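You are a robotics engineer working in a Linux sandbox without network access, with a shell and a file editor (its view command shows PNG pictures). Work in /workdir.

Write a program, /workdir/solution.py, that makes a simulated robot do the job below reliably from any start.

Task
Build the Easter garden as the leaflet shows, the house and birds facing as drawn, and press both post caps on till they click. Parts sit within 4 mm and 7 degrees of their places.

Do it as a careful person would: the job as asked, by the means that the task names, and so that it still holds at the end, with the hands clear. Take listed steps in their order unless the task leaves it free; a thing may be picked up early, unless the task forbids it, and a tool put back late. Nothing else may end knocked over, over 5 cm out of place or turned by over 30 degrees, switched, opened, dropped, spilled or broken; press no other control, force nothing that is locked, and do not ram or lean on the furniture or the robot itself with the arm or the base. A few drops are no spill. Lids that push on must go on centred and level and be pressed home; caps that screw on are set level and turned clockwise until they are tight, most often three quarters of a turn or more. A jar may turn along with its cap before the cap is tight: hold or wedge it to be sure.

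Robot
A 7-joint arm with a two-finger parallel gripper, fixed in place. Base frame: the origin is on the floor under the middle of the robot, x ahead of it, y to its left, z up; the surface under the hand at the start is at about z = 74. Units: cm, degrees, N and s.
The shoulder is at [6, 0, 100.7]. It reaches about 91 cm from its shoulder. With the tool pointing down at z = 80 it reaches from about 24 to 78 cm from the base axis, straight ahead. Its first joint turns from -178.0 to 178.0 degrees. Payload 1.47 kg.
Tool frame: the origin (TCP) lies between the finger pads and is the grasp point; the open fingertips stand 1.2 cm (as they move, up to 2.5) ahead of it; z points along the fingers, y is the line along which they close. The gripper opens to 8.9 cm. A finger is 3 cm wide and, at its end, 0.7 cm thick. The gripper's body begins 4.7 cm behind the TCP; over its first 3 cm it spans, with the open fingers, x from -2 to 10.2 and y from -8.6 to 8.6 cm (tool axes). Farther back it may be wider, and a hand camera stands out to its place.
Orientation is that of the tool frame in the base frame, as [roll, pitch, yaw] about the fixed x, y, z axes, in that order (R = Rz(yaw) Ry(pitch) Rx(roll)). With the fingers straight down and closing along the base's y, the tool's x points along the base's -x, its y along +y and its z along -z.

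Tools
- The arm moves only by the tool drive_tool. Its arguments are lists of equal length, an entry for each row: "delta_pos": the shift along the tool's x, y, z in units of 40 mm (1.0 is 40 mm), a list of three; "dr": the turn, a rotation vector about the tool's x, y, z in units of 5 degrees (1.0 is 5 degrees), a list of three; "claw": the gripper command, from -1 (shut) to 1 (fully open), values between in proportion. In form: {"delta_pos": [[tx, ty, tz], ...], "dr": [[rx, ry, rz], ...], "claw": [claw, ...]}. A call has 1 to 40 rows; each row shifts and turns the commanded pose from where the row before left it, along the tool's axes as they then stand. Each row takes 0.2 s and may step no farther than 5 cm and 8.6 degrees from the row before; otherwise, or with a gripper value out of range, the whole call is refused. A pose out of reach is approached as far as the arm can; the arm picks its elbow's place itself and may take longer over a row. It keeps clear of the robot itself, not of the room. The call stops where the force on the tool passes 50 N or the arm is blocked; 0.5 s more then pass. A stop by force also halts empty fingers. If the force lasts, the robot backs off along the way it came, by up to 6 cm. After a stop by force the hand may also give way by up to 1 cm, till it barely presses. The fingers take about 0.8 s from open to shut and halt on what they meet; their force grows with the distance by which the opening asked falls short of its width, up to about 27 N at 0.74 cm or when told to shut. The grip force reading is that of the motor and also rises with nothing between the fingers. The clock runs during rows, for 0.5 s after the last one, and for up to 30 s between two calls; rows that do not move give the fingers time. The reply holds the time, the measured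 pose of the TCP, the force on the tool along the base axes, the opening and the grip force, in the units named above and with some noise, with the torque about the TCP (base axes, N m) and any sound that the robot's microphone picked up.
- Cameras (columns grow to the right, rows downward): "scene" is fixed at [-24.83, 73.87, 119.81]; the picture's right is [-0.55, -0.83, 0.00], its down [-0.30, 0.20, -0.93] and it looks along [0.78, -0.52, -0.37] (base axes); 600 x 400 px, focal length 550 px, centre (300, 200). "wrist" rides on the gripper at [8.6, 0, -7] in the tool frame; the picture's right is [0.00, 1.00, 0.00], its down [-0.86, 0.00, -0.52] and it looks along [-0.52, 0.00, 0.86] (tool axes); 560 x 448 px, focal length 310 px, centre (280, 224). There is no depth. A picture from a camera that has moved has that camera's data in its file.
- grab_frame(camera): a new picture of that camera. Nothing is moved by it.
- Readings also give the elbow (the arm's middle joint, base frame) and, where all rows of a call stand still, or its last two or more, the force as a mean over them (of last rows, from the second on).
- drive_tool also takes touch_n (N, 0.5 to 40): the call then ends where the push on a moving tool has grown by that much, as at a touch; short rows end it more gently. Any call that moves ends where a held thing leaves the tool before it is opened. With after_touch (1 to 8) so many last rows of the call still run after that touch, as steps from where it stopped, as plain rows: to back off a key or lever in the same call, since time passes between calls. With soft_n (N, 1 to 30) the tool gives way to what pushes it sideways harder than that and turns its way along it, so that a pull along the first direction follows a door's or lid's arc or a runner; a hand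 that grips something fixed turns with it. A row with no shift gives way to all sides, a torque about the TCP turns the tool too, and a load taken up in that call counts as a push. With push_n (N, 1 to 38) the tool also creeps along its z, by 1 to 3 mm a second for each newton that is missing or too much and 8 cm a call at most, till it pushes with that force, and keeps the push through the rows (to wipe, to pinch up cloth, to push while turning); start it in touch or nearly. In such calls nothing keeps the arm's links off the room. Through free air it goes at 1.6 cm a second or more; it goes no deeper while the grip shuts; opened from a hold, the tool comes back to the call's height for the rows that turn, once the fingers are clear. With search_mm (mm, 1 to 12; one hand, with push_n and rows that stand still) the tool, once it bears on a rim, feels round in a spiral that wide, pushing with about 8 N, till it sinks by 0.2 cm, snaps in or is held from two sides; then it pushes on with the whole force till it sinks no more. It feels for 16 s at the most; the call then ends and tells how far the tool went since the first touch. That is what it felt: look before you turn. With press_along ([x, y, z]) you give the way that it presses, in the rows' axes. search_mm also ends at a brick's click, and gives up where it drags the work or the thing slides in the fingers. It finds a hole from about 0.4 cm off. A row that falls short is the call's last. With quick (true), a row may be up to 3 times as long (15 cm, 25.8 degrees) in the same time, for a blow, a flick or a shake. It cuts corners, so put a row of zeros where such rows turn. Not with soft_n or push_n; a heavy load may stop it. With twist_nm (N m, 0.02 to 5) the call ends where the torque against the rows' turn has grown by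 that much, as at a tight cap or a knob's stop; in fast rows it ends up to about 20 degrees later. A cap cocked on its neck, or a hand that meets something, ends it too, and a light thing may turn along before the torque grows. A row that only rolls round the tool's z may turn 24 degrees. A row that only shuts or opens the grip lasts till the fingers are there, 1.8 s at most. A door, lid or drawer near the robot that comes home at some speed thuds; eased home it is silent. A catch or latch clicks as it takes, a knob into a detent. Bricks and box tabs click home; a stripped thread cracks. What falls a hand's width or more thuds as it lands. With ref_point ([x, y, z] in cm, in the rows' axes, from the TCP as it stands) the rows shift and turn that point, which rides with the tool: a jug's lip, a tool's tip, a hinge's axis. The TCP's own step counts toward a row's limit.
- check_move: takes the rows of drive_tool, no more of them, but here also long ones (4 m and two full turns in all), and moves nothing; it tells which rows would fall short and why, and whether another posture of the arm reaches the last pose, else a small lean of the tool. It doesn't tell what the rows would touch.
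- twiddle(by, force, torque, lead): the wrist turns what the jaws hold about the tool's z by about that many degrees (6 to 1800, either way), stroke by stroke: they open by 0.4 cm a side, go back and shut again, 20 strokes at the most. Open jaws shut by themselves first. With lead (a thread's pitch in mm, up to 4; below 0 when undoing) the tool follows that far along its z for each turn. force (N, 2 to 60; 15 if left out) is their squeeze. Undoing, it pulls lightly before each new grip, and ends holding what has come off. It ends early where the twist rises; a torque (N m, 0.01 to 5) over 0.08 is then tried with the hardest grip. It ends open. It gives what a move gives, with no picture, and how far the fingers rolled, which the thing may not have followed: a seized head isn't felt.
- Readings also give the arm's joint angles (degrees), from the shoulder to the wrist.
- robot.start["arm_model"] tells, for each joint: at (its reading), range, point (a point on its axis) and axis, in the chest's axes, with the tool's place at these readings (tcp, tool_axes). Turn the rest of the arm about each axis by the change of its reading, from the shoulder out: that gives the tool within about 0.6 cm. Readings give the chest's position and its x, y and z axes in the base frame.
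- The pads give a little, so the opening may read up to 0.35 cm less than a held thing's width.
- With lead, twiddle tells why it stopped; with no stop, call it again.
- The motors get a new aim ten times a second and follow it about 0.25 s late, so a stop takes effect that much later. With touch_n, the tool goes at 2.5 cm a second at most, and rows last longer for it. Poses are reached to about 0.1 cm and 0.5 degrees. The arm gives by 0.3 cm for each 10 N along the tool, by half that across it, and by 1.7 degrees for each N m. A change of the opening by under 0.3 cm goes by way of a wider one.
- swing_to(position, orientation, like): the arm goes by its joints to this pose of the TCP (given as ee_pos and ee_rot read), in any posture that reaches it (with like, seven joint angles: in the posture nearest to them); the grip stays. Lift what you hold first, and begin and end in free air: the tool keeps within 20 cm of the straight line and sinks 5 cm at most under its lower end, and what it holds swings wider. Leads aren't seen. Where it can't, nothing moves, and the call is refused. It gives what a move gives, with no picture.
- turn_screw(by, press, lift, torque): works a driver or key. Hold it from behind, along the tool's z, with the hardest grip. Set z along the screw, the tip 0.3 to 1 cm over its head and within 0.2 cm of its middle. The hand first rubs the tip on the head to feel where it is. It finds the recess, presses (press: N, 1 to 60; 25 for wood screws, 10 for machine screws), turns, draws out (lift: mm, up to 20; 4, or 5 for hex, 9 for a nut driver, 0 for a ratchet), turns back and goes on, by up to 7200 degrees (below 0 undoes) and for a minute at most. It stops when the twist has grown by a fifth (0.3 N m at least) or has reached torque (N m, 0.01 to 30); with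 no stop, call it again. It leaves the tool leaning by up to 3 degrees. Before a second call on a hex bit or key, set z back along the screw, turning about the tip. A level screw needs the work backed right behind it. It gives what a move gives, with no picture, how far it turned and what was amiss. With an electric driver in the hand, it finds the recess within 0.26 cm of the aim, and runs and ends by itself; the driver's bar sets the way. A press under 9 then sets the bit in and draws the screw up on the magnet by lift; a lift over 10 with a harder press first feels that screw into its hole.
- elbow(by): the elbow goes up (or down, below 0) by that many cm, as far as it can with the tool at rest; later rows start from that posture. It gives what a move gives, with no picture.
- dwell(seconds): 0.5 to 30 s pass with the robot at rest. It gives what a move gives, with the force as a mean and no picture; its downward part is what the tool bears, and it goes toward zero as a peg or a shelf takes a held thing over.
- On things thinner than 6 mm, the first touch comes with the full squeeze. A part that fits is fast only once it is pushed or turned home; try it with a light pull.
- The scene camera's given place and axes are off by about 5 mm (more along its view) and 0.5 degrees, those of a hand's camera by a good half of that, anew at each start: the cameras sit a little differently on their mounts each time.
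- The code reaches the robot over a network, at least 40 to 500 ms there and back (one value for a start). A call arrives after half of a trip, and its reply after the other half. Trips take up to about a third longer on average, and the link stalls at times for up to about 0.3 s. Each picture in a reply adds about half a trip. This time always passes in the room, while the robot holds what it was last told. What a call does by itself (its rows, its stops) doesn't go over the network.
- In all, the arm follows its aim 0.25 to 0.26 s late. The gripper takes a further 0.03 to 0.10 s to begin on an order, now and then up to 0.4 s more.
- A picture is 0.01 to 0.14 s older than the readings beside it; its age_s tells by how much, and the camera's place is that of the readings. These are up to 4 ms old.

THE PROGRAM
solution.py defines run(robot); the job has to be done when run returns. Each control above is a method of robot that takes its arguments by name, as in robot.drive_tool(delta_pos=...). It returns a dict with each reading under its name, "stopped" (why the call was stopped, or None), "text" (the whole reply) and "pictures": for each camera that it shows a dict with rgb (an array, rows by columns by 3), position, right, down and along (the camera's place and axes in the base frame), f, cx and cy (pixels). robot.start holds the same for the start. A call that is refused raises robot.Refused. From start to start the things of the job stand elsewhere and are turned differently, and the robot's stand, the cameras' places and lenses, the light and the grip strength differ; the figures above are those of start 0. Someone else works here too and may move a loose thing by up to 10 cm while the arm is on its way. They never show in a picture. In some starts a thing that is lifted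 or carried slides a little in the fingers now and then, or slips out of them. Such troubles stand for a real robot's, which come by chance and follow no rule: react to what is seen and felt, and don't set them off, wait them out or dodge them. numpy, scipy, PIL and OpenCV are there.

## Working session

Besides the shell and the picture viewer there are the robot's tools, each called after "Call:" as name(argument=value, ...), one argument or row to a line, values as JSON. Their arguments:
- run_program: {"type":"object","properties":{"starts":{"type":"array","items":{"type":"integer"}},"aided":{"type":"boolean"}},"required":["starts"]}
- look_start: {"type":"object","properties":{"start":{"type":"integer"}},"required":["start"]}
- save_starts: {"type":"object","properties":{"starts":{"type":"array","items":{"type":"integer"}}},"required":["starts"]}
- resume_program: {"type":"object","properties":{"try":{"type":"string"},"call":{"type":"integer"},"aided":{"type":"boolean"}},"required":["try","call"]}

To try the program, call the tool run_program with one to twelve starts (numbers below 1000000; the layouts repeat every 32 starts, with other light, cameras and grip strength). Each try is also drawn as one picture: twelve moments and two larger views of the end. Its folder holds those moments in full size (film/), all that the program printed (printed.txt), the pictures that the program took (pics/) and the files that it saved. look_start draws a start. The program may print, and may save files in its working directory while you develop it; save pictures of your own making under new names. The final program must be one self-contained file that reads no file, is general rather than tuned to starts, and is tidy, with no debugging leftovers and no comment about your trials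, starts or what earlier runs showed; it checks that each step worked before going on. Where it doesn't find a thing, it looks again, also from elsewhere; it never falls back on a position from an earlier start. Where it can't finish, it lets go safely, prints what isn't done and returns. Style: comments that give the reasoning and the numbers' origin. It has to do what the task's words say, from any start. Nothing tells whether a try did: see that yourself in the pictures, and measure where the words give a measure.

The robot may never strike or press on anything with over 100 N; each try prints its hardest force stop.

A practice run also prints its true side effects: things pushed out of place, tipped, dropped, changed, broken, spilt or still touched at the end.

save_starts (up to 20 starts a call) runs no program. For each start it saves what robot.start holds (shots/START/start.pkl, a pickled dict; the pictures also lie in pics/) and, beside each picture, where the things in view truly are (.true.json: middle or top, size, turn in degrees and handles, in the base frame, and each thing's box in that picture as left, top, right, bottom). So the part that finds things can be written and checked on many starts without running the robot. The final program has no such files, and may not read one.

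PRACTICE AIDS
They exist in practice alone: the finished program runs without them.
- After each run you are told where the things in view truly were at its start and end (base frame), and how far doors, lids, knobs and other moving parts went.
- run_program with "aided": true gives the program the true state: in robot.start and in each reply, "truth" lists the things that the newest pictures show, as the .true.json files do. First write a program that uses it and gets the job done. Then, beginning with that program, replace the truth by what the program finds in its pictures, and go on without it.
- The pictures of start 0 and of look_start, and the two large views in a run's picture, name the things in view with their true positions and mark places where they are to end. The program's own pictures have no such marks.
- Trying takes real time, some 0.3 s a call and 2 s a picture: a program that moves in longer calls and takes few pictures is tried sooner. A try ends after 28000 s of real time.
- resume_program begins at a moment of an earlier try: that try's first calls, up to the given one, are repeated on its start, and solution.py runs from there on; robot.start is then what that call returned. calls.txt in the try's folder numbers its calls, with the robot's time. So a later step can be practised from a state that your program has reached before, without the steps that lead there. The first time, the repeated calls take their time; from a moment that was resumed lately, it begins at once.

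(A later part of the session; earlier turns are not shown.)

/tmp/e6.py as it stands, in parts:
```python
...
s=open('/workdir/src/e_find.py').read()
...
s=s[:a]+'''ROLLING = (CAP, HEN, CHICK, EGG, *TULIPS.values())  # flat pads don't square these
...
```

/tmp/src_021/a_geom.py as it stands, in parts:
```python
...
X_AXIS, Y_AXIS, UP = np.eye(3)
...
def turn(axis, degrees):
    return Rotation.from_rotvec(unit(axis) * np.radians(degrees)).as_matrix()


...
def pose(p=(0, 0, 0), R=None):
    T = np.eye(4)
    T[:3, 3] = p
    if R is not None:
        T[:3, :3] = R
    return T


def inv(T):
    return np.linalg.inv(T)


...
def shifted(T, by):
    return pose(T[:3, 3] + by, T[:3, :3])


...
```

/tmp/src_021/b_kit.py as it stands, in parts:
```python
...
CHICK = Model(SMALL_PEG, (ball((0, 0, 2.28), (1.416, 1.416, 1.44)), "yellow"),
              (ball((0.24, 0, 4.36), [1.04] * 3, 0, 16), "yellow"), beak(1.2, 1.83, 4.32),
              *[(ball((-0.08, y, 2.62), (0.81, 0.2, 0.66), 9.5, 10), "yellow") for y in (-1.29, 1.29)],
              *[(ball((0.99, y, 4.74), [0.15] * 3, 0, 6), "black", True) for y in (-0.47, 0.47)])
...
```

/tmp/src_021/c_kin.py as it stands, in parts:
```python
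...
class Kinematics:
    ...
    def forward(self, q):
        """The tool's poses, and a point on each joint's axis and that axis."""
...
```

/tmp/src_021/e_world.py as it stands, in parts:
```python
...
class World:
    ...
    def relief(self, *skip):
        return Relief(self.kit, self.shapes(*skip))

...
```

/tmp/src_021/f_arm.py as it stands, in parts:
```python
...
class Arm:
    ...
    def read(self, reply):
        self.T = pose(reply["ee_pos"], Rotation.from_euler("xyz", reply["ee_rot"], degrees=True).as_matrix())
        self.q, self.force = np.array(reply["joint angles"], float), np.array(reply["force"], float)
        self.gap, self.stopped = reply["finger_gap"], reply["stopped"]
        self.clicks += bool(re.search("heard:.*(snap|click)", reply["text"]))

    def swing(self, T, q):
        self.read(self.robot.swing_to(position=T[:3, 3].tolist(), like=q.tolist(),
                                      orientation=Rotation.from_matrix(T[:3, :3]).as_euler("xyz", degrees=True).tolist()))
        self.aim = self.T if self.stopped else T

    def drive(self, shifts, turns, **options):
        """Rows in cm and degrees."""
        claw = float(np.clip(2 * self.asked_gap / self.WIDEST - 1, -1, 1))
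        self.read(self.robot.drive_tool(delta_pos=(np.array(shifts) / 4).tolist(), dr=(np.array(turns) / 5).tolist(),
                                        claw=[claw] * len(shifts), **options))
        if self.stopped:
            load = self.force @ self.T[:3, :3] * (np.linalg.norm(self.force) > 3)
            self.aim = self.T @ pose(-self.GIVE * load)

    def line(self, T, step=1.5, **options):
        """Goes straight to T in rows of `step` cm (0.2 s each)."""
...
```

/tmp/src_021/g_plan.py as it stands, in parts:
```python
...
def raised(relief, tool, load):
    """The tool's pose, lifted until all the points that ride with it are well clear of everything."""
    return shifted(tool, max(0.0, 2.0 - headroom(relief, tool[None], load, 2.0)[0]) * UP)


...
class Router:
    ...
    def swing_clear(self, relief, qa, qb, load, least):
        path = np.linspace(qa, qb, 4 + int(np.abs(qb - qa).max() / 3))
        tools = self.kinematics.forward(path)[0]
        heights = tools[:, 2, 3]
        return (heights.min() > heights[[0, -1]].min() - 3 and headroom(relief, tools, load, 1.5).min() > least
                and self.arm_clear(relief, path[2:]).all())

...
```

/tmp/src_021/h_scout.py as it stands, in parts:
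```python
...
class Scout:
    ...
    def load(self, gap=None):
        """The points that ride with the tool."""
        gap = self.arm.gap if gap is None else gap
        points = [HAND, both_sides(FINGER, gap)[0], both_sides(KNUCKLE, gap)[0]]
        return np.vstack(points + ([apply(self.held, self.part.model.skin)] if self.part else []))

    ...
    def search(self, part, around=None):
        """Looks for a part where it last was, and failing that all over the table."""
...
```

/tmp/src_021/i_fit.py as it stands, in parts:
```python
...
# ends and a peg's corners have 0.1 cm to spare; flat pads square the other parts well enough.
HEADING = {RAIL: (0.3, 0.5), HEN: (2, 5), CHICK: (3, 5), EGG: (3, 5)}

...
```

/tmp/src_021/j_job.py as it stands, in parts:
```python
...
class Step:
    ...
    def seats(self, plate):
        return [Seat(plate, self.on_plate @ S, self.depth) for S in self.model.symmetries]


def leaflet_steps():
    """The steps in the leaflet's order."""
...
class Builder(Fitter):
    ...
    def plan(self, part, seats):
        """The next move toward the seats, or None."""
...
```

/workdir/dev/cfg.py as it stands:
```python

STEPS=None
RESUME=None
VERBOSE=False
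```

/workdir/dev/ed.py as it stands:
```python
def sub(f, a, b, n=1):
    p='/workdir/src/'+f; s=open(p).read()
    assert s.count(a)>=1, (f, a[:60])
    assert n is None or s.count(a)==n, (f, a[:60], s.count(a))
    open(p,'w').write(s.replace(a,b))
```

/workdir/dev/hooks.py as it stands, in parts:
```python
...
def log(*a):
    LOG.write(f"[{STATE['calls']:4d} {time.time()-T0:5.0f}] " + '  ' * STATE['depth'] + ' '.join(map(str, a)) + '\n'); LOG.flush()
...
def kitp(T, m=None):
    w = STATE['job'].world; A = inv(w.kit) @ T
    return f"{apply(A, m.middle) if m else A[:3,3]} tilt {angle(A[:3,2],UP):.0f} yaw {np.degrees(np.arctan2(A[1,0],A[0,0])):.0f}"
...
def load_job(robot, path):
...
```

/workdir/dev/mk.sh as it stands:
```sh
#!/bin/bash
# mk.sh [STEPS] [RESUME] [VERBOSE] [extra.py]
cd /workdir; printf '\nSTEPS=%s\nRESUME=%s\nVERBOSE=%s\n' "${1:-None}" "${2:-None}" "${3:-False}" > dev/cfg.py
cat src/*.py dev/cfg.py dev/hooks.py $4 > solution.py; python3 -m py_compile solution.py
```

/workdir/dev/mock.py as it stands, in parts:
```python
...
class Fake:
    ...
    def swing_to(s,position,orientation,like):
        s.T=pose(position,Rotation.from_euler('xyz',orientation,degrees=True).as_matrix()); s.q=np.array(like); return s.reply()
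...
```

Call:
resume_program(
  try="021_start12",
  call=728,
)

```text
start 12: the program ran to its end; ended at 1291 s after 27 calls; force stops 1, the hardest at 50 N; side effects: eg chick is still touched; eg chick is still touched; picture: runs/023_start12/film.png
truly, at the start (base frame, cm): fence picket middle [34.3, 60.5, 78.6], turned -45.0 degrees; fence picket middle [37.8, 56.9, 78.6], turned -45.0 degrees; fence picket middle [41.4, 53.4, 78.6], turned -45.0 degrees; fence picket middle [29.3, 55.5, 78.6], turned -45.0 degrees; fence picket middle [32.9, 52.0, 78.6], turned -45.0 degrees; fence picket middle [36.4, 48.4, 78.6], turned -45.0 degrees; fence post middle [25.8, 48.4, 78.0], turned -45.0 degrees; fence post middle [30.4, 43.8, 78.0], turned -45.0 degrees; fence rail middle [41.0, 24.0, 75.8], turned -45.0 degrees; hen house middle [61.1, 17.8, 78.0], turned -124.0 degrees; hen house roof middle [38.0, 15.9, 75.9], turned -138.0 degrees; wooden tulip middle [65.0, 22.4, 75.3], turned 87.0 degrees; wooden tulip middle [66.8, -1.9, 75.3], turned -129.0 degrees; wooden tulip middle [45.0, 11.5, 75.3], turned 43.0 degrees; wooden hen middle [81.4, 11.5, 77.7], turned 150.0 degrees; peg chick middle [76.9, 6.1, 77.3], turned 40.0 degrees
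truly, at the end (base frame, cm): fence picket middle [98.4, 21.5, 79.0], turned 135.0 degrees; fence picket middle [93.6, 26.3, 79.0], turned 135.0 degrees; fence picket middle [91.2, 28.7, 79.0], turned 135.0 degrees; fence picket middle [88.8, 31.1, 79.0], turned 135.0 degrees; fence picket middle [86.4, 33.6, 79.0], turned -45.0 degrees; fence post middle [84.0, 36.0, 78.5], turned 44.0 degrees; fence rail middle [92.4, 27.6, 80.3], turned -45.0 degrees; hen house middle [82.1, 30.2, 78.8], turned -45.0 degrees; hen house roof middle [82.2, 30.3, 82.5], turned -43.0 degrees; wooden tulip middle [92.8, 21.0, 78.9], turned -146.0 degrees; wooden tulip middle [95.1, 18.6, 78.9], turned -147.0 degrees; wooden tulip middle [97.4, 16.3, 78.9], turned -144.0 degrees; wooden hen middle [88.1, 24.2, 78.5], turned -45.0 degrees; peg chick middle [81.9, 23.4, 78.4], turned -46.0 degrees; peg chick middle [80.9, 24.2, 82.4], turned -136.0 degrees; garden egg middle [87.4, -9.3, 75.9], turned -119.0 degrees
at [85. 18. 81.] [  10.   65.    6.   55.  -15.   31. -165.] 2.71
r0.0 ok [85. 18. 85.] [  10.   61.    7.   56.  -15.   34. -165.]
r0.1 ok [68. 30. 90.] [  27.   38.    3.   80.  -22.   50. -108.]
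r0.2 ok [50. 29. 90.] [ 46.  17.  -3. 110. -31.  58. -48.]
r0.3 ok [50. 29. 86.] [ 46.  20.  -3. 112. -33.  54. -45.]
no q7 ok [50. 29. 86.] [ 46.  20.  -3. 112. -33.  54. -45.]
back ok [50. 29. 86.] [ 46.  20.  -3. 112. -33.  54. -45.]
only q7 ok [50. 29. 86.] [ 46.  20.  -3. 112. -33.  54. -45.]
back ok [50. 29. 86.] [ 46.  20.  -3. 112. -33.  54. -45.]
half ok [50. 29. 86.] [ 46.  20.  -3. 112. -33.  54. -45.]
back ok [50. 29. 86.] [ 46.  20.  -3. 112. -33.  54. -45.]
quarter ok [50. 29. 86.] [ 46.  20.  -3. 112. -33.  54. -45.]
back ok [50. 29. 86.] [ 46.  20.  -3. 112. -33.  54. -45.]
home ok [85. 18. 81.] [   9.   62.    8.   56.  -15.   30. -166.]
r2.0 ok [81. 18. 96.] [   6.   40.   11.   75.  -15.   33. -164.]
r2.1 ok [64. 28. 98.] [  26.   23.    5.   91.  -21.   53. -109.]
r2.2 ok [46. 26. 98.] [ 39.   2.   6. 115. -30.  67. -50.]
r2.3 ok [50. 29. 86.] [ 44.  20.  -2. 112. -33.  54. -44.]
no q7 ok [50. 29. 86.] [ 44.  20.  -2. 112. -33.  54. -44.]
back ok [50. 29. 86.] [ 44.  20.  -2. 112. -33.  54. -44.]
only q7 ok [50. 29. 86.] [ 44.  20.  -1. 112. -34.  54. -45.]
back ok [50. 29. 86.] [ 44.  20.  -2. 112. -33.  54. -44.]
half ok [50. 29. 86.] [ 44.  20.  -2. 112. -33.  54. -44.]
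back ok [50. 29. 86.] [ 44.  20.  -2. 112. -33.  54. -44.]
quarter ok [50. 29. 86.] [ 44.  20.  -2. 112. -33.  54. -44.]
back ok [50. 29. 86.] [ 44.  20.  -2. 112. -33.  54. -44.]
home ok [85. 18. 81.] [  17.   56.    3.   67.  -20.   30. -146.]
```

```bash
cd /workdir; cat > dev/x_swing.py <<'E'

def run(robot):
    job = load_job(robot, '/workdir/runs/021_start12/state0712.pkl'); arm = job.arm; kin = arm.kinematics; W = job.world
    np.set_printoptions(precision=0, suppress=True, linewidth=200)
    arm.aim = arm.T; arm.asked_gap = 0
    part = [p for p in W.parts if p.model is CHICK and p.carrier is None][0]
    R = turn(UP, -178); T0 = W.kit @ pose(np.array([35.48, 27.46, 2.18]) - R @ CHICK.middle, R); print('yaw was', kitp(part.T))
    job.part, job.held = part, inv(arm.T) @ shifted(T0, 1.5 * UP); part.T = None; relief = W.relief(); load = job.load()
    seat = leaflet_steps()[18].seats(W.plate)[0]
    A = raised(relief, arm.aim, load); arm.line(A); qa = arm.q.copy(); print('at', A[:3, 3], qa, arm.gap)
    B = raised(relief, seat.T @ inv(job.held), load)
    def go(tag, T, q):
        try: arm.swing(T, q); print(tag, 'ok', T[:3, 3], arm.q); return True
        except robot.Refused as e: print(tag, 'REFUSED', T[:3, 3], q); return False
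    for r in (0, 2):
        route = job.router.route(relief, arm.q, arm.T, B, load, r); print([q for _, q in route])
        for k, sw in enumerate(route):
            if not go(f'r{r}.{k}', *sw): break
        else: return
        bad = sw; here, qh = arm.aim, arm.q.copy()
        for tag, q in (('no q7', np.r_[bad[1][:6], qh[6]]), ('only q7', np.r_[qh[:6], bad[1][6]]), ('half', (qh + bad[1]) / 2), ('quarter', (3 * qh + bad[1]) / 4)):
            T = kin.forward(q)[0][0]
            if job.router.swing_clear(relief, qh, q, load, 1.0) and go(tag, T, q): go('back', here, qh)
E
dev/mk.sh None None False dev/x_swing.py
```

```text
(no output)
```

Call:
resume_program(
  try="021_start12",
  call=728,
)

```text
start 12: the program ran to its end; ended at 1285 s after 19 calls; force stops 0; side effects: eg chick is still touched; picture: runs/024_start12/film.png
truly, at the start (base frame, cm): fence picket middle [34.3, 60.5, 78.6], turned -45.0 degrees; fence picket middle [37.8, 56.9, 78.6], turned -45.0 degrees; fence picket middle [41.4, 53.4, 78.6], turned -45.0 degrees; fence picket middle [29.3, 55.5, 78.6], turned -45.0 degrees; fence picket middle [32.9, 52.0, 78.6], turned -45.0 degrees; fence picket middle [36.4, 48.4, 78.6], turned -45.0 degrees; fence post middle [25.8, 48.4, 78.0], turned -45.0 degrees; fence post middle [30.4, 43.8, 78.0], turned -45.0 degrees; fence rail middle [41.0, 24.0, 75.8], turned -45.0 degrees; hen house middle [61.1, 17.8, 78.0], turned -124.0 degrees; hen house roof middle [38.0, 15.9, 75.9], turned -138.0 degrees; wooden tulip middle [65.0, 22.4, 75.3], turned 87.0 degrees; wooden tulip middle [66.8, -1.9, 75.3], turned -129.0 degrees; wooden tulip middle [45.0, 11.5, 75.3], turned 43.0 degrees; wooden hen middle [81.4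, 11.5, 77.7], turned 150.0 degrees; peg chick middle [76.9, 6.1, 77.3], turned 40.0 degrees
truly, at the end (base frame, cm): fence picket middle [61.7, 32.6, 79.3], turned 135.0 degrees; fence picket middle [59.2, 35.0, 79.3], turned 135.0 degrees; fence picket middle [56.9, 37.4, 79.3], turned 135.0 degrees; fence picket middle [54.5, 39.8, 79.3], turned 135.0 degrees; fence picket middle [52.1, 42.2, 79.3], turned 135.0 degrees; fence picket middle [49.7, 44.6, 79.3], turned -45.0 degrees; fence post middle [64.2, 30.1, 78.7], turned -45.0 degrees; fence post middle [47.2, 47.1, 78.7], turned 45.0 degrees; fence rail middle [55.6, 38.6, 80.6], turned -45.0 degrees; hen house middle [45.3, 41.3, 78.9], turned -45.0 degrees; hen house roof middle [45.3, 41.4, 82.6], turned -45.0 degrees; wooden tulip middle [55.9, 32.2, 79.0], turned -149.0 degrees; wooden tulip middle [58.2, 29.8, 79.0], turned -170.0 degrees; wooden tulip middle [60.6, 27.4, 79.0], turned -136.0 degrees; wooden hen middle [51.4, 35.2, 78.6], turned -45.0 degrees; peg chick middle [44.7, 34.5, 78.2], turned -46.0 degrees
yaw was [36. 27. -0.] tilt 11 yaw -14
at [85. 18. 81.] [  10.   65.    6.   55.  -15.   31. -165.] 2.71
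[array([  10.,   61.,    6.,   55.,  -14.,   34., -165.]), array([ 21.,  11.,   3., 120.,  40.,  46.,  81.]), array([ 20.,  15.,   4., 121.,  44.,  42.,  76.])]
r0.0 ok [85. 18. 85.] [  10.   61.    7.   56.  -15.   34. -165.]
r0.1 REFUSED [51. 28. 90.] [ 21.  11.   3. 120.  40.  46.  81.]
no q7 ok [51. 28. 90.] [  19.   11.    5.  120.   40.   46. -165.]
back ok [85. 18. 85.] [  10.   61.    6.   56.  -14.   34. -165.]
only q7 REFUSED [85. 18. 85.] [ 10.  61.   7.  56. -15.  34.  81.]
half REFUSED [70. 25. 88.] [ 15.  36.   5.  88.  13.  40. -42.]
quarter ok [78. 22. 86.] [  13.   48.    6.   72.   -0.   38. -104.]
back ok [85. 18. 85.] [  10.   61.    7.   55.  -16.   35. -164.]
[array([   7.,   40.,    9.,   72.,  -15.,   39., -165.]), array([ 14.,  20.,   5.,  94.,  14.,  50., -42.]), array([ 20.,  -4.,   1., 125.,  36.,  56.,  86.]), array([ 20.,  15.,   4., 121.,  44.,  42.,  76.])]
r2.0 ok [80. 17. 97.] [   7.   40.   10.   72.  -16.   39. -164.]
r2.1 REFUSED [65. 24. 98.] [ 14.  20.   5.  94.  14.  50. -42.]
no q7 ok [65. 24. 98.] [  13.   20.    7.   95.   13.   49. -163.]
back ok [80. 17. 97.] [   6.   40.   11.   72.  -17.   39. -163.]
only q7 ok [80. 17. 97.] [  8.  40.   8.  72. -14.  39. -43.]
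back ok [80. 17. 97.] [   5.   40.   13.   72.  -18.   40. -163.]
half ok [73. 21. 97.] [  11.   30.    7.   83.   -1.   44. -103.]
back ok [80. 17. 97.] [   5.   40.   12.   72.  -17.   39. -163.]
quarter ok [77. 19. 97.] [   8.   35.    9.   78.   -9.   41. -133.]
back ok [80. 17. 97.] [   5.   40.   13.   73.  -18.   39. -163.]
```

```bash
cd /workdir/dev; cat > /tmp/e5.py <<'E'
from ed import sub
sub('f_arm.py','''    def swing(self, T, q):
        self.read(self.robot.swing_to(position=T[:3, 3].tolist(), like=q.tolist(),
                                      orientation=Rotation.from_matrix(T[:3, :3]).as_euler("xyz", degrees=True).tolist()))
        self.aim = self.T if self.stopped else T
''','''    def swing(self, T, q):
        """Goes by the joints to T in the posture q. A wide turn that the robot refuses is made in halves."""
        orientation = Rotation.from_matrix(T[:3, :3]).as_euler("xyz", degrees=True)
        try:
            self.read(self.robot.swing_to(position=T[:3, 3].tolist(), orientation=orientation.tolist(), like=q.tolist()))
            self.aim = self.T if self.stopped else T
        except self.robot.Refused:
            if np.abs(q - self.q).max() < 40:
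                raise
            half = (self.q + q) / 2
            self.swing(self.kinematics.forward(half)[0][0], half)
            if not self.stopped:
                self.swing(T, q)
''')
sub('i_fit.py','EGG: (3, 5)}','EGG: (5, 5)}')
E
PYTHONPATH=. python3 /tmp/e5.py; cd ..; awk '/==== 16 hen move 0/,/==== 16 hen move 1/' runs/021_start12/log.txt | grep -vE "^\[.*\] +\. " | cut -c1-170;  awk '/==== 19 egg move 0/,/inspect/' runs/021_start8/log.txt | grep -vE "^\[.*\] +\. " | cut -c1-170
```

```text
[ 542  1075] work_on ==== 16 hen move 0
[ 550  1086]   identify -> hen [37.31 20.    3.13] tilt 0 yaw -165 sup 0.77 paint 2.5 area 31.3 merit 149.8
[ 550  1090]   identify -> chick [35.73 27.67  2.29] tilt 11 yaw -14 sup 0.66 paint 2.5 area 36.0 merit 160.7
[ 550  1095]   plan -> to holders [21.  14.   0.2] tilt 0 yaw -90 cost 5.1 risk 0.4 w 2.60 open 3.4 lean 20/20 cam [0.9 0.2 0.3] [0.  0.9 0.3] tcp [0.55 0.   4.25]
[ 555  1102]     last_look -> [ 0.   -0.01 -0.01]
[ 559  1106]   pick -> gap 2.36 of 2.6 off [0.05 0.   0.  ]
[ 565  1112]     track -> holders True [0.08 0.15] 0.08
[ 565  1112]   regard -> True foot moved [-0.23 -0.01  0.17] turn(tool) [ 0.4 -1.4  0.1] spin 0.0
[ 568  1115]     regard -> True foot moved [-0.  0.  0.] turn(tool) [-0.  0. -0.] spin 0.0
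[ 571  1122]     sink -> aim [ 0. -0.] -0.0 hover [ 0.01 -0.02  1.4 ] end [-0.03 -0.01  0.91] -0.1 F [ 0.9 -0.8  0.9]
[ 573  1128]     sink -> HARD aim [-0.03 -0.01] -0.1 hover [-0.03 -0.01  0.91] end [-0.01 -0.01  0.88] -0.1 F [-0.6  0.1  0.7]
[ 577  1135]     sink -> aim [ 0. -0.] -0.0 hover [-0.05 -0.02  1.42] end [-0.18  0.02  0.91] -0.1 F [-0.5  0.1  0.2]
[ 578  1139]     sink -> HARD aim [-0.18  0.02] -0.1 hover [-0.18  0.02  0.91] end [-0.15  0.02  0.91] -0.1 F [-0.4  0.1  1.1]
[ 582  1144]     sink -> aim [-0.03 -0.01] -0.2 hover [-0.02 -0.04  1.3 ] end [-0.03 -0.05  0.88] -0.1 F [-0.6 -0.4  0.6]
[ 584  1148]     held_sideways -> False
[ 586  1150]     regard -> True foot moved [-0.13 -0.    0.2 ] turn(tool) [ 0.  -0.8  0.1] spin -0.1
[ 589  1156]     sink -> aim [ 0. -0.] 0.0 hover [-0.18 -0.02  1.38] end [-0.11  0.07  0.88] 0.3 F [-0.6  0.3  0. ]
[ 590  1160]     sink -> HARD aim [-0.11  0.07] 0.3 hover [-0.11  0.07  0.88] end [-0.09  0.09  0.88] 0.3 F [ 0.1 -0.8  1.2]
[ 594  1166]     sink -> aim [-0.02  0.02] -0.8 hover [ 0.05 -0.06  1.43] end [-0.2  -0.01  0.89] -1.2 F [ 0.3 -0.5  0.7]
[ 595  1169]     sink -> HARD aim [-0.2  -0.01] -1.2 hover [-0.2  -0.01  0.89] end [-0.15 -0.05  0.91] -1.1 F [-0.5  0.4  1.8]
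[ 599  1177]     sink -> aim [-0.03  0.  ] 0.9 hover [0.08 0.   1.35] end [-0.11 -0.02  0.88] 1.0 F [ 0.5 -0.3  0.7]
[ 600  1179]     sink -> HARD aim [-0.11 -0.02] 1.0 hover [-0.11 -0.02  0.88] end [-0.08 -0.02  0.88] 1.0 F [0.7 0.3 0.1]
[ 603  1183]     regard -> True foot moved [0.01 0.   0.  ] turn(tool) [-0.1  0.1 -0. ] spin 0.0
[ 606  1190]     sink -> aim [ 0. -0.] -0.0 hover [0.03 0.05 1.44] end [-0.07  0.1   0.9 ] 0.1 F [ 0.8 -0.7  1.4]
[ 607  1194]     sink -> HARD aim [-0.07  0.1 ] 0.1 hover [-0.07  0.1   0.9 ] end [-0.07  0.1   0.89] 0.1 F [-0.6 -0.2  1. ]
[ 611  1201]     sink -> aim [-0.03  0.02] -0.5 hover [ 0.07 -0.09  1.45] end [-0.18 -0.01  0.89] -0.9 F [ 1.1 -0.2  1.1]
[ 612  1204]     sink -> HARD aim [-0.18 -0.01] -0.9 hover [-0.18 -0.01  0.89] end [-0.09  0.03  0.89] -0.8 F [-0.6  0.   0.7]
[ 616  1211]     sink -> aim [-0.03  0.02] -0.5 hover [-0.07 -0.01  1.4 ] end [-0.16 -0.1   0.9 ] -0.4 F [-0.7  0.2 -0.3]
[ 617  1214]     sink -> HARD aim [-0.16 -0.1 ] -0.4 hover [-0.16 -0.1   0.9 ] end [-0.14 -0.09  0.89] -0.2 F [-0.6  0.   1. ]
[ 619  1216]     SETBACK in insert it didn't go in
[ 619  1216]   SETBACK in work_on it didn't go in
[ 619  1216] recover holding
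[ 621  1220]   regard -> True foot moved [ 0.05 -0.    0.  ] turn(tool) [-0.   1.1  0.1] spin -0.1
[ 628  1228] work_on ==== 16 hen move 1
[ 778  1388] work_on ==== 19 egg move 0
[ 784  1396]   identify -> egg [10.87 -6.84  2.3 ] tilt 0 yaw -41 sup 0.79 paint 1.5 area 20.2 merit 78.8
[ 784  1399]   plan -> to plate [ 9.65 10.51  0.9 ] tilt 0 yaw -90 cost 1.5 risk 0.7 w 2.60 open 3.4 lean 20/20 cam [ 0.9  0.3 -0.3] [ 0.8 -0.5 -0.3] tcp [0.06 0.11 4.14]
[ 787  1404]     last_look -> [ 0.01  0.   -0.01]
[ 791  1408]   pick -> gap 2.55 of 2.6 off [ 0.05 -0.    0.02]
[ 794  1411]     track -> plate True [-0.    0.06] -0.05
[ 794  1411]   regard -> True foot moved [-0.18 -0.02  0.23] turn(tool) [ 0.9 -0.2  2.5] spin -2.6
[ 797  1417]     regard -> True foot moved [ 0.   -0.01 -0.  ] turn(tool) [0.2 0.1 0. ] spin -0.1
[ 800  1424]     sink -> aim [ 0. -0.] 0.0 hover [-0.07 -0.07  1.41] end [-0.03 -0.02  0.98] 0.1 F [ 0.1 -0.4  0.4]
[ 801  1428]     sink -> HARD aim [-0.03 -0.02] 0.1 hover [-0.03 -0.02  0.98] end [-0.07 -0.04  0.98] 0.1 F [0.5 0.6 0.4]
[ 804  1435]     sink -> aim [ 0. -0.] 0.0 hover [0.01 0.08 1.42] end [ 0.03 -0.05  0.99] 0.1 F [-0.4  0.4  1.1]
[ 807  1442]     sink -> aim [-0.03  0.02] 0.0 hover [-0.09 -0.04  1.34] end [-0.03  0.01  0.97] -0.2 F [0.  0.3 1.1]
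[ 808  1445]     sink -> HARD aim [-0.03  0.01] -0.2 hover [-0.03  0.01  0.97] end [-0.09 -0.01  0.97] -0.2 F [ 0.3 -0.7  1.1]
[ 811  1451]     sink -> aim [-0.03  0.02] 0.0 hover [0.13 0.02 1.27] end [0.02 0.09 0.98] -0.2 F [-0.2  0.1  1.5]
[ 812  1455]     sink -> HARD aim [0.02 0.09] -0.2 hover [0.02 0.09 0.98] end [0.04 0.04 0.97] 0.3 F [ 0.4 -0.5  0.7]
[ 815  1461]     sink -> aim [-0.03  0.02] 0.0 hover [-0.01 -0.11  1.41] end [-0.09 -0.16  0.88] -0.3 F [-1.   0.3 -0.8]
[ 817  1465]     held_sideways -> True
[ 818  1468]     sink -> HARD aim [-0.09 -0.16] -0.3 hover [-0.11 -0.15  0.87] end [-0.12 -0.16  0.86] -0.3 F [-0.5 -0.4  0.3]
[ 822  1474]     sink -> aim [-0.02 -0.01] -0.3 hover [-0.02  0.01  1.38] end [-0.06 -0.01  0.97] -0.3 F [-0.7 -0.2  0.9]
[ 824  1481]     sink -> HARD aim [-0.06 -0.01] -0.3 hover [-0.06 -0.01  0.97] end [-0.05 -0.11  0.94] -0.3 F [ 0.  -0.5  1.3]
[ 828  1488]     sink -> aim [-0.02 -0.01] -0.3 hover [-0.01  0.04  1.32] end [ 0.   -0.    0.99] -0.3 F [ 0.6 -0.4  0.8]
[ 831  1494]     sink -> aim [-0.06 -0.05] 0.4 hover [-0.13 -0.08  1.42] end [-0.08 -0.11  0.89] 0.6 F [-0.1  0.6  0.7]
[ 832  1498]     sink -> HARD aim [-0.08 -0.11] 0.6 hover [-0.08 -0.11  0.89] end [-0.12 -0.14  0.87] 0.6 F [-1.5 -0.6  1. ]
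[ 835  1501]     regard -> True foot moved [ 0.    0.01 -0.  ] turn(tool) [0.3 0.1 0.4] spin -0.5
[ 838  1509]     sink -> aim [ 0. -0.] -0.0 hover [0.11 0.13 1.39] end [ 0.06 -0.05  0.97] 0.2 F [ 0.4 -0.7  1.3]
[ 839  1513]     sink -> HARD aim [ 0.06 -0.05] 0.2 hover [ 0.06 -0.05  0.97] end [-0.01  0.01  0.96] 0.2 F [-0.3  0.   0.6]
[ 842  1521]     sink -> aim [ 0. -0.] -0.0 hover [ 0.06 -0.11  1.39] end [-0.1  -0.11  0.94] -0.4 F [0.  0.6 0.7]
[ 843  1525]     sink -> HARD aim [-0.1  -0.11] -0.4 hover [-0.1  -0.11  0.94] end [-0.09 -0.12  0.93] -0.5 F [0.5 0.9 1.2]
[ 847  1533]     sink -> aim [-0.   -0.03] -1.5 hover [0.06 0.03 1.33] end [ 0.11 -0.05  0.97] -1.3 F [-0.1  0.1  0.5]
[ 848  1538]     sink -> HARD aim [ 0.11 -0.05] -1.3 hover [ 0.11 -0.05  0.97] end [ 0.07 -0.03  0.97] -1.4 F [-0.4  0.2  0.5]
[ 851  1545]     sink -> aim [-0.   -0.03] -1.5 hover [-0.01  0.03  1.45] end [-0.12 -0.17  0.87] -1.4 F [0.5 0.1 1.6]
[ 853  1550]     held_sideways -> True
[ 855  1561]     sink -> HARD aim [-0.12 -0.17] -1.4 hover [-0.12 -0.17  0.86] end [-0.17 -0.17 -0.13] -1.4 F [-5.8 -2.  12.2]
[ 860  1566]   standing -> egg -0.08 n1 [-0.02  0.04 -0.08] turn 1.2
[ 860  1566] inspect all
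```

```bash
cd /workdir/dev; cat > t59.py <<'E'
import re,glob,numpy as np,pickle
from collections import defaultdict
np.set_printoptions(precision=2,suppress=True,linewidth=200)
V=lambda s:np.array(s.split(),float)
D=defaultdict(list)
for f in sorted(glob.glob('../runs/01[6-9]*/log.txt')+glob.glob('../runs/02[01]*/log.txt')):
    cur=None;dabs=[]
    for l in open(f):
        if m:=re.search(r'==== \d+ ([a-z ]+) move',l): name=m[1].split()[-1]; dabs=[]; cur=None
        elif m:=re.search(r'plan(?:_aside)? -> to (\w+) \[.*?\] tilt \d+ yaw (-?\d+) .* lean \d+/(\d+) cam \[.*?\] \[(.*?)\]',l): cur=(m[1],float(m[2]),float(m[3]),V(m[4]))
        elif 'regard ->' in l: dabs=[]
        elif (m:=re.search(r'sink -> (HARD )?aim .* end \[(.*?)\] (\S+) F',l)) and cur:
            e=V(m[2])
            if e[2]<.3:
                if dabs:
                    y=np.radians(cur[1]); c=cur[3][:2]; c=np.array([c[0]*np.cos(y)+c[1]*np.sin(y),-c[0]*np.sin(y)+c[1]*np.cos(y)]); c/=np.linalg.norm(c)+1e-9
                    D[name].append((len(dabs),max(d[2] for d in dabs),min(d[2] for d in dabs),-e[:2]@c,e[0]*c[1]-e[1]*c[0],e[2],cur[3][2],float(m[3])))
                else: D[name+'0'].append(e[2])
                dabs=[]
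            elif not m[1]: dabs.append(e)
for k in D:
    if k[-1]=='0': continue
    A=np.array(sorted(D[k],key=lambda r:r[1])); print(k,'first time',len(D[k+'0']),'end z',np.mean(D[k+'0']).round(2),np.std(D[k+'0']).round(2),' cols: n rimmax rimmin along aside endz camz head'); print(A[A[:,0]>1] if len(A)>14 else A)
E
python3 t59.py
```

```text
post first time 17 end z 0.03 0.08  cols: n rimmax rimmin along aside endz camz head
[[ 2.    1.    0.97  0.02 -0.08 -0.01  0.    0.  ]
 [ 2.    1.    1.    0.12  0.02 -0.01 -0.   -0.4 ]
 [ 4.    1.04  1.01 -0.01  0.01 -0.01 -0.    0.4 ]
 [ 5.    1.08  0.98  0.06  0.08  0.01 -0.   -0.3 ]
 [ 2.    1.09  0.97  0.02 -0.03  0.01 -0.   -0.4 ]
 [ 2.    1.09  0.99  0.05 -0.01 -0.01 -0.   -0.1 ]
 [ 2.    1.1   0.99  0.01 -0.09  0.    0.9   0.2 ]
 [ 4.    1.11  1.02  0.01  0.01  0.01 -0.   -0.  ]
 [ 4.    1.12  1.03  0.03 -0.01  0.02 -0.   -0.1 ]]
picket first time 60 end z 0.01 0.05  cols: n rimmax rimmin along aside endz camz head
[[ 5.    1.16  1.1   0.01 -0.    0.01 -0.   -0.4 ]
 [ 2.    1.17  1.11 -0.02 -0.    0.05 -0.    0.1 ]
 [ 2.    1.18  1.13  0.1  -0.   -0.02  0.    0.1 ]
 [ 4.    1.18  1.11  0.06 -0.01 -0.02 -0.   -0.3 ]
 [ 2.    1.19  1.1   0.03 -0.01  0.   -0.   -0.4 ]
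 [ 2.    1.19  1.09  0.04  0.01 -0.01 -0.   -0.4 ]
 [ 6.    1.19  1.13  0.01  0.1  -0.02 -0.    0.2 ]
 [ 4.    1.2   1.12  0.06 -0.03  0.02  0.    0.  ]
 [ 4.    1.21  1.17  0.1   0.08  0.    0.    0.  ]
 [ 5.    1.21  1.16  0.08  0.07  0.02  0.   -0.1 ]
 [ 3.    1.21  1.15 -0.13 -0.02 -0.    0.    0.2 ]
 [ 3.    1.21  1.18  0.07  0.03 -0.01 -0.    0.3 ]
 [ 4.    1.21  1.11  0.04  0.05  0.02 -0.   -0.2 ]
 [ 3.    1.21  1.12  0.11  0.01  0.01 -0.   -0.  ]
 [ 4.    1.23  1.15  0.07  0.06  0.02  0.   -0.3 ]
 [ 2.    1.23  1.17  0.03 -0.02  0.05 -0.   -0.2 ]
 [ 5.    1.24  1.15  0.08 -0.01  0.01 -0.   -0.3 ]
 [ 3.    1.25  1.19  0.09  0.03  0.02 -0.    0.2 ]
 [ 7.    1.29  1.24  0.11 -0.04  0.09 -0.    0.  ]
 [ 4.    1.31  1.24  0.02 -0.08  0.09  0.   -0.3 ]
 [ 3.    1.35  1.25  0.   -0.03  0.16 -0.   -0.1 ]
 [ 2.    1.41  1.41  0.12 -0.01  0.22  0.   -0.4 ]]
tulip first time 40 end z 0.07 0.03  cols: n rimmax rimmin along aside endz camz head
[[ 1.    1.18  1.18 -0.    0.04  0.08 -0.8   0.3 ]
 [ 1.    1.23  1.23  0.12  0.01  0.04 -0.4   0.1 ]
 [ 1.    1.23  1.23  0.    0.04  0.13 -0.5  -0.1 ]
 [ 1.    1.25  1.25 -0.09  0.03  0.06 -0.7  -0.1 ]
 [ 2.    1.26  1.1   0.04  0.05  0.04 -0.5   0.2 ]
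 [ 2.    1.27  1.18 -0.17  0.07  0.05 -0.8   0.5 ]
 [ 1.    1.28  1.28  0.08  0.02  0.1  -0.7   0.2 ]
 [ 1.    1.29  1.29 -0.09 -0.22  0.05 -0.4  -0.1 ]
 [ 3.    1.31  1.19 -0.08 -0.03  0.12 -0.5  -0.5 ]
 [ 1.    1.31  1.31  0.17  0.03  0.12 -0.6   0.  ]
 [ 2.    1.32  1.24  0.06  0.03  0.14 -0.5  -0.2 ]]
chick first time 21 end z 0.08 0.07  cols: n rimmax rimmin along aside endz camz head
[[ 3.    1.    0.85  0.01 -0.11  0.24  0.9   0.  ]
 [ 2.    1.07  1.05 -0.01  0.01  0.07 -0.3   0.3 ]
 [ 3.    1.1   1.05  0.02  0.06  0.06 -0.3  -0.9 ]
 [ 3.    1.1   0.98 -0.12 -0.01  0.   -0.3   0.1 ]
 [ 5.    1.1   0.99 -0.03 -0.04  0.04 -0.2   0.4 ]
 [ 3.    1.12  1.03 -0.04  0.02  0.04 -0.2   0.2 ]
 [ 2.    1.13  1.08  0.03 -0.03  0.02 -0.3  -0.2 ]
 [ 2.    1.13  1.05 -0.05 -0.    0.06 -0.3   0.6 ]
 [ 3.    1.16  1.06  0.07  0.03  0.09  0.    0.9 ]
 [ 3.    1.16  1.09  0.04 -0.03  0.08 -0.3   0.1 ]
 [ 4.    1.16  1.08  0.08 -0.05  0.07 -0.3  -0.4 ]
 [ 2.    1.16  1.05 -0.03 -0.02  0.08 -0.3   0.  ]
 [ 5.    1.19  1.11 -0.09 -0.04  0.1  -0.3   1.3 ]]
egg first time 6 end z -0.0 0.02  cols: n rimmax rimmin along aside endz camz head
[[ 1.    0.76  0.76  0.09 -0.01  0.04 -0.3  -0.  ]
 [ 4.    0.97  0.87  0.23 -0.05 -0.13 -0.3  -1.4 ]
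 [ 6.    1.02  0.99  0.25  0.04 -0.09 -0.3   0.4 ]
 [ 1.    1.04  1.04  0.04 -0.   -0.02 -0.5   0.2 ]
 [ 2.    1.04  0.96  0.11 -0.01 -0.08 -0.4  -0.1 ]
 [ 4.    1.04  1.03  0.21  0.04 -0.07 -0.3   0.8 ]
 [ 5.    1.05  0.96  0.13 -0.01 -0.06 -0.3   0.8 ]
 [ 2.    1.06  0.99  0.14 -0.05 -0.03 -0.3  -0.1 ]
 [ 8.    1.1   0.98  0.06 -0.01 -0.04 -0.4  -0.  ]
 [ 2.    1.1   1.03  0.03  0.07  0.05 -0.3   0.5 ]
 [ 2.    1.11  1.02  0.05  0.02  0.05 -0.3  -0.  ]]
cap first time 27 end z -0.01 0.06  cols: n rimmax rimmin along aside endz camz head
[[ 1.    0.92  0.92 -0.06 -0.01 -0.11 -0.   -0.2 ]
 [ 3.    0.95  0.9   0.1   0.02 -0.05 -0.5  -0.1 ]
 [ 1.    0.97  0.97 -0.05 -0.01 -0.02 -0.   -0.1 ]
 [ 2.    0.98  0.97  0.11  0.19 -0.04  0.    0.  ]
 [ 1.    0.98  0.98 -0.    0.09 -0.01 -0.4   0.2 ]
 [ 2.    0.99  0.97 -0.07 -0.15 -0.01  0.   -0.1 ]]
roof first time 14 end z 0.02 0.04  cols: n rimmax rimmin along aside endz camz head
[[ 1.    0.97  0.97  0.02 -0.09  0.06 -0.    0.1 ]
 [ 1.    1.01  1.01 -0.04  0.03  0.06 -0.2   0.1 ]]
hen first time 14 end z -0.0 0.05  cols: n rimmax rimmin along aside endz camz head
[[ 2.    0.96  0.93  0.03  0.01 -0.06 -0.   -0.2 ]
 [ 2.    1.06  1.01  0.07 -0.    0.01 -0.    0.5 ]
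 [ 2.    1.08  1.04  0.03 -0.01  0.03 -0.    0.3 ]
 [ 5.    1.1   0.99 -0.06  0.04 -0.01 -0.   -0.  ]
 [ 2.    1.11  0.96  0.11 -0.01 -0.01  0.    0.8 ]
 [ 5.    1.13  1.01  0.03 -0.04 -0.   -0.2  -1.4 ]]
house first time 12 end z -0.05 0.04  cols: n rimmax rimmin along aside endz camz head
[[ 1.    0.91  0.91  0.01 -0.01 -0.09  0.3   0.1 ]
 [ 2.    1.    0.96  0.09  0.01 -0.1  -0.   -0.1 ]
 [ 3.    1.    0.95  0.05  0.07 -0.04 -0.   -0.1 ]
 [ 5.    1.    0.91  0.08 -0.04 -0.11  0.    0.1 ]
 [ 1.    1.04  1.04  0.07  0.03 -0.02 -0.   -0.5 ]]
```

```bash
cd /workdir/dev; cat > t60.py <<'E'
import re,glob,numpy as np
from collections import defaultdict
np.set_printoptions(precision=3,suppress=True,linewidth=200)
V=lambda s:np.array(s.split(),float)
DEP=dict(post=1.1,picket=1.2,tulip=1.2,chick=1.1,egg=1.1,hen=1.1,house=1.1,cap=1.0,roof=1.1); H=dict(hen=(2,5),chick=(3,5),egg=(5,5))
C=[]
for f in sorted(glob.glob('../runs/01[6-9]*/log.txt')+glob.glob('../runs/02[01]*/log.txt')):
    cur=None;dabs=[]
    for l in open(f):
        if m:=re.search(r'==== \d+ ([a-z ]+) move',l): name=m[1].split()[-1]; dabs=[]; cur=None
        elif m:=re.search(r'plan(?:_aside)? -> to (\w+) \[.*?\] tilt \d+ yaw (-?\d+) .* lean \d+/(\d+) cam \[.*?\] \[(.*?)\] tcp \[(.*?)\]',l): cur=(m[1],float(m[2]),float(m[3]),V(m[4]),V(m[5]))
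        elif 'regard ->' in l: dabs=[]
        elif (m:=re.search(r'sink -> (HARD )?aim .* end \[(.*?)\] (\S+) F',l)) and cur:
            e=np.r_[V(m[2]),float(m[3])]
            if e[2]<.3:
                if dabs and name in DEP and abs(e[3])<20:
                    y=np.radians(cur[1]); c=cur[3][:2]; c=np.array([c[0]*np.cos(y)+c[1]*np.sin(y),-c[0]*np.sin(y)+c[1]*np.cos(y)]); c/=np.linalg.norm(c)+1e-9
                    a=np.arctan2(8.6,7+np.linalg.norm(cur[4]))-np.arcsin(cur[3][2]); C.append((name,np.r_[-c*np.sin(a),-np.cos(a)],dabs,e))
                dabs=[]
            elif not m[1]: dabs.append(e)
            else: dabs[-1:]=[np.r_[e[:2],dabs[-1][2],e[3]]] if dabs else []
def run(mode,zs=.05,ch=.12,hs=.05,ds=.07,bias=0):
    rng=np.random.default_rng(0); out=defaultdict(list)
    for name,sight,dabs,end in C:
        doubt,slack=H.get(name,(0,360)); dep=DEP[name]
        g=rng.standard_t(3,(4000,4))*(.06,.06,zs,doubt); g[:,:3]+=(ds*rng.standard_t(3,(4000,1))+bias)*sight; g[0]=0
        def takes(feet,w,d=slack): return np.exp(-.5*(((feet[:,None]-g[:,[0,1,3]])/(w,w,d))**2).sum(-1))
        chs=takes(g[:300,[0,1,3]],.08); odds=np.ones(len(g)); rim=dep-.06
        for d in dabs:
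            foot=d[None,[0,1,3]]; near=takes(foot,.1,360)[0]; odds*=1-.85*takes(foot,.06)[0]
            if mode=='old':
                rim=max(rim,d[2]); odds*=(.2+near) if d[2]<rim-.06 else 1-.5*near
            elif mode=='new': odds/=1+((d[2]-dep-g[:,2]+ch*near)/hs)**2
            aim=g[(chs@odds).argmax(),:2]*(mode!='none'); out[name].append(np.linalg.norm(aim-end[:2]))
    return ' '.join(f"{k}:{np.mean(v):.3f}" for k,v in out.items())+f" all {np.mean(np.concatenate(list(out.values()))):.4f}"
print(len(C))
for a in (('none',),('old',),('new',),('new',.05,.12,.04,.1),('new',.07,.12,.05,.1),('new',.05,.16,.05,.1),('new',.05,.12,.05,.1,.04),('old',.05,.12,.05,.07,.04),('new',.05,.16,.035,.1,.04)): print(a,run(*a))
E
OMP_NUM_THREADS=1 python3 t60.py
```

```text
124
('none',) post:0.051 picket:0.078 tulip:0.103 chick:0.067 egg:0.145 cap:0.127 roof:0.071 hen:0.061 house:0.081 all 0.0840
('old',) post:0.065 picket:0.086 tulip:0.095 chick:0.080 egg:0.159 cap:0.139 roof:0.095 hen:0.080 house:0.069 all 0.0931
('new',) post:0.053 picket:0.086 tulip:0.100 chick:0.070 egg:0.123 cap:0.139 roof:0.095 hen:0.055 house:0.059 all 0.0835
('new', 0.05, 0.12, 0.04, 0.1) post:0.058 picket:0.091 tulip:0.124 chick:0.073 egg:0.105 cap:0.136 roof:0.097 hen:0.054 house:0.055 all 0.0855
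('new', 0.07, 0.12, 0.05, 0.1) post:0.055 picket:0.087 tulip:0.101 chick:0.073 egg:0.121 cap:0.139 roof:0.097 hen:0.055 house:0.058 all 0.0845
('new', 0.05, 0.16, 0.05, 0.1) post:0.060 picket:0.098 tulip:0.132 chick:0.077 egg:0.121 cap:0.141 roof:0.096 hen:0.063 house:0.058 all 0.0923
('new', 0.05, 0.12, 0.05, 0.1, 0.04) post:0.063 picket:0.081 tulip:0.104 chick:0.074 egg:0.081 cap:0.134 roof:0.117 hen:0.051 house:0.052 all 0.0778
('old', 0.05, 0.12, 0.05, 0.07, 0.04) post:0.071 picket:0.071 tulip:0.124 chick:0.111 egg:0.114 cap:0.139 roof:0.107 hen:0.078 house:0.057 all 0.0887
('new', 0.05, 0.16, 0.035, 0.1, 0.04) post:0.071 picket:0.085 tulip:0.115 chick:0.074 egg:0.090 cap:0.150 roof:0.113 hen:0.066 house:0.061 all 0.0839
```

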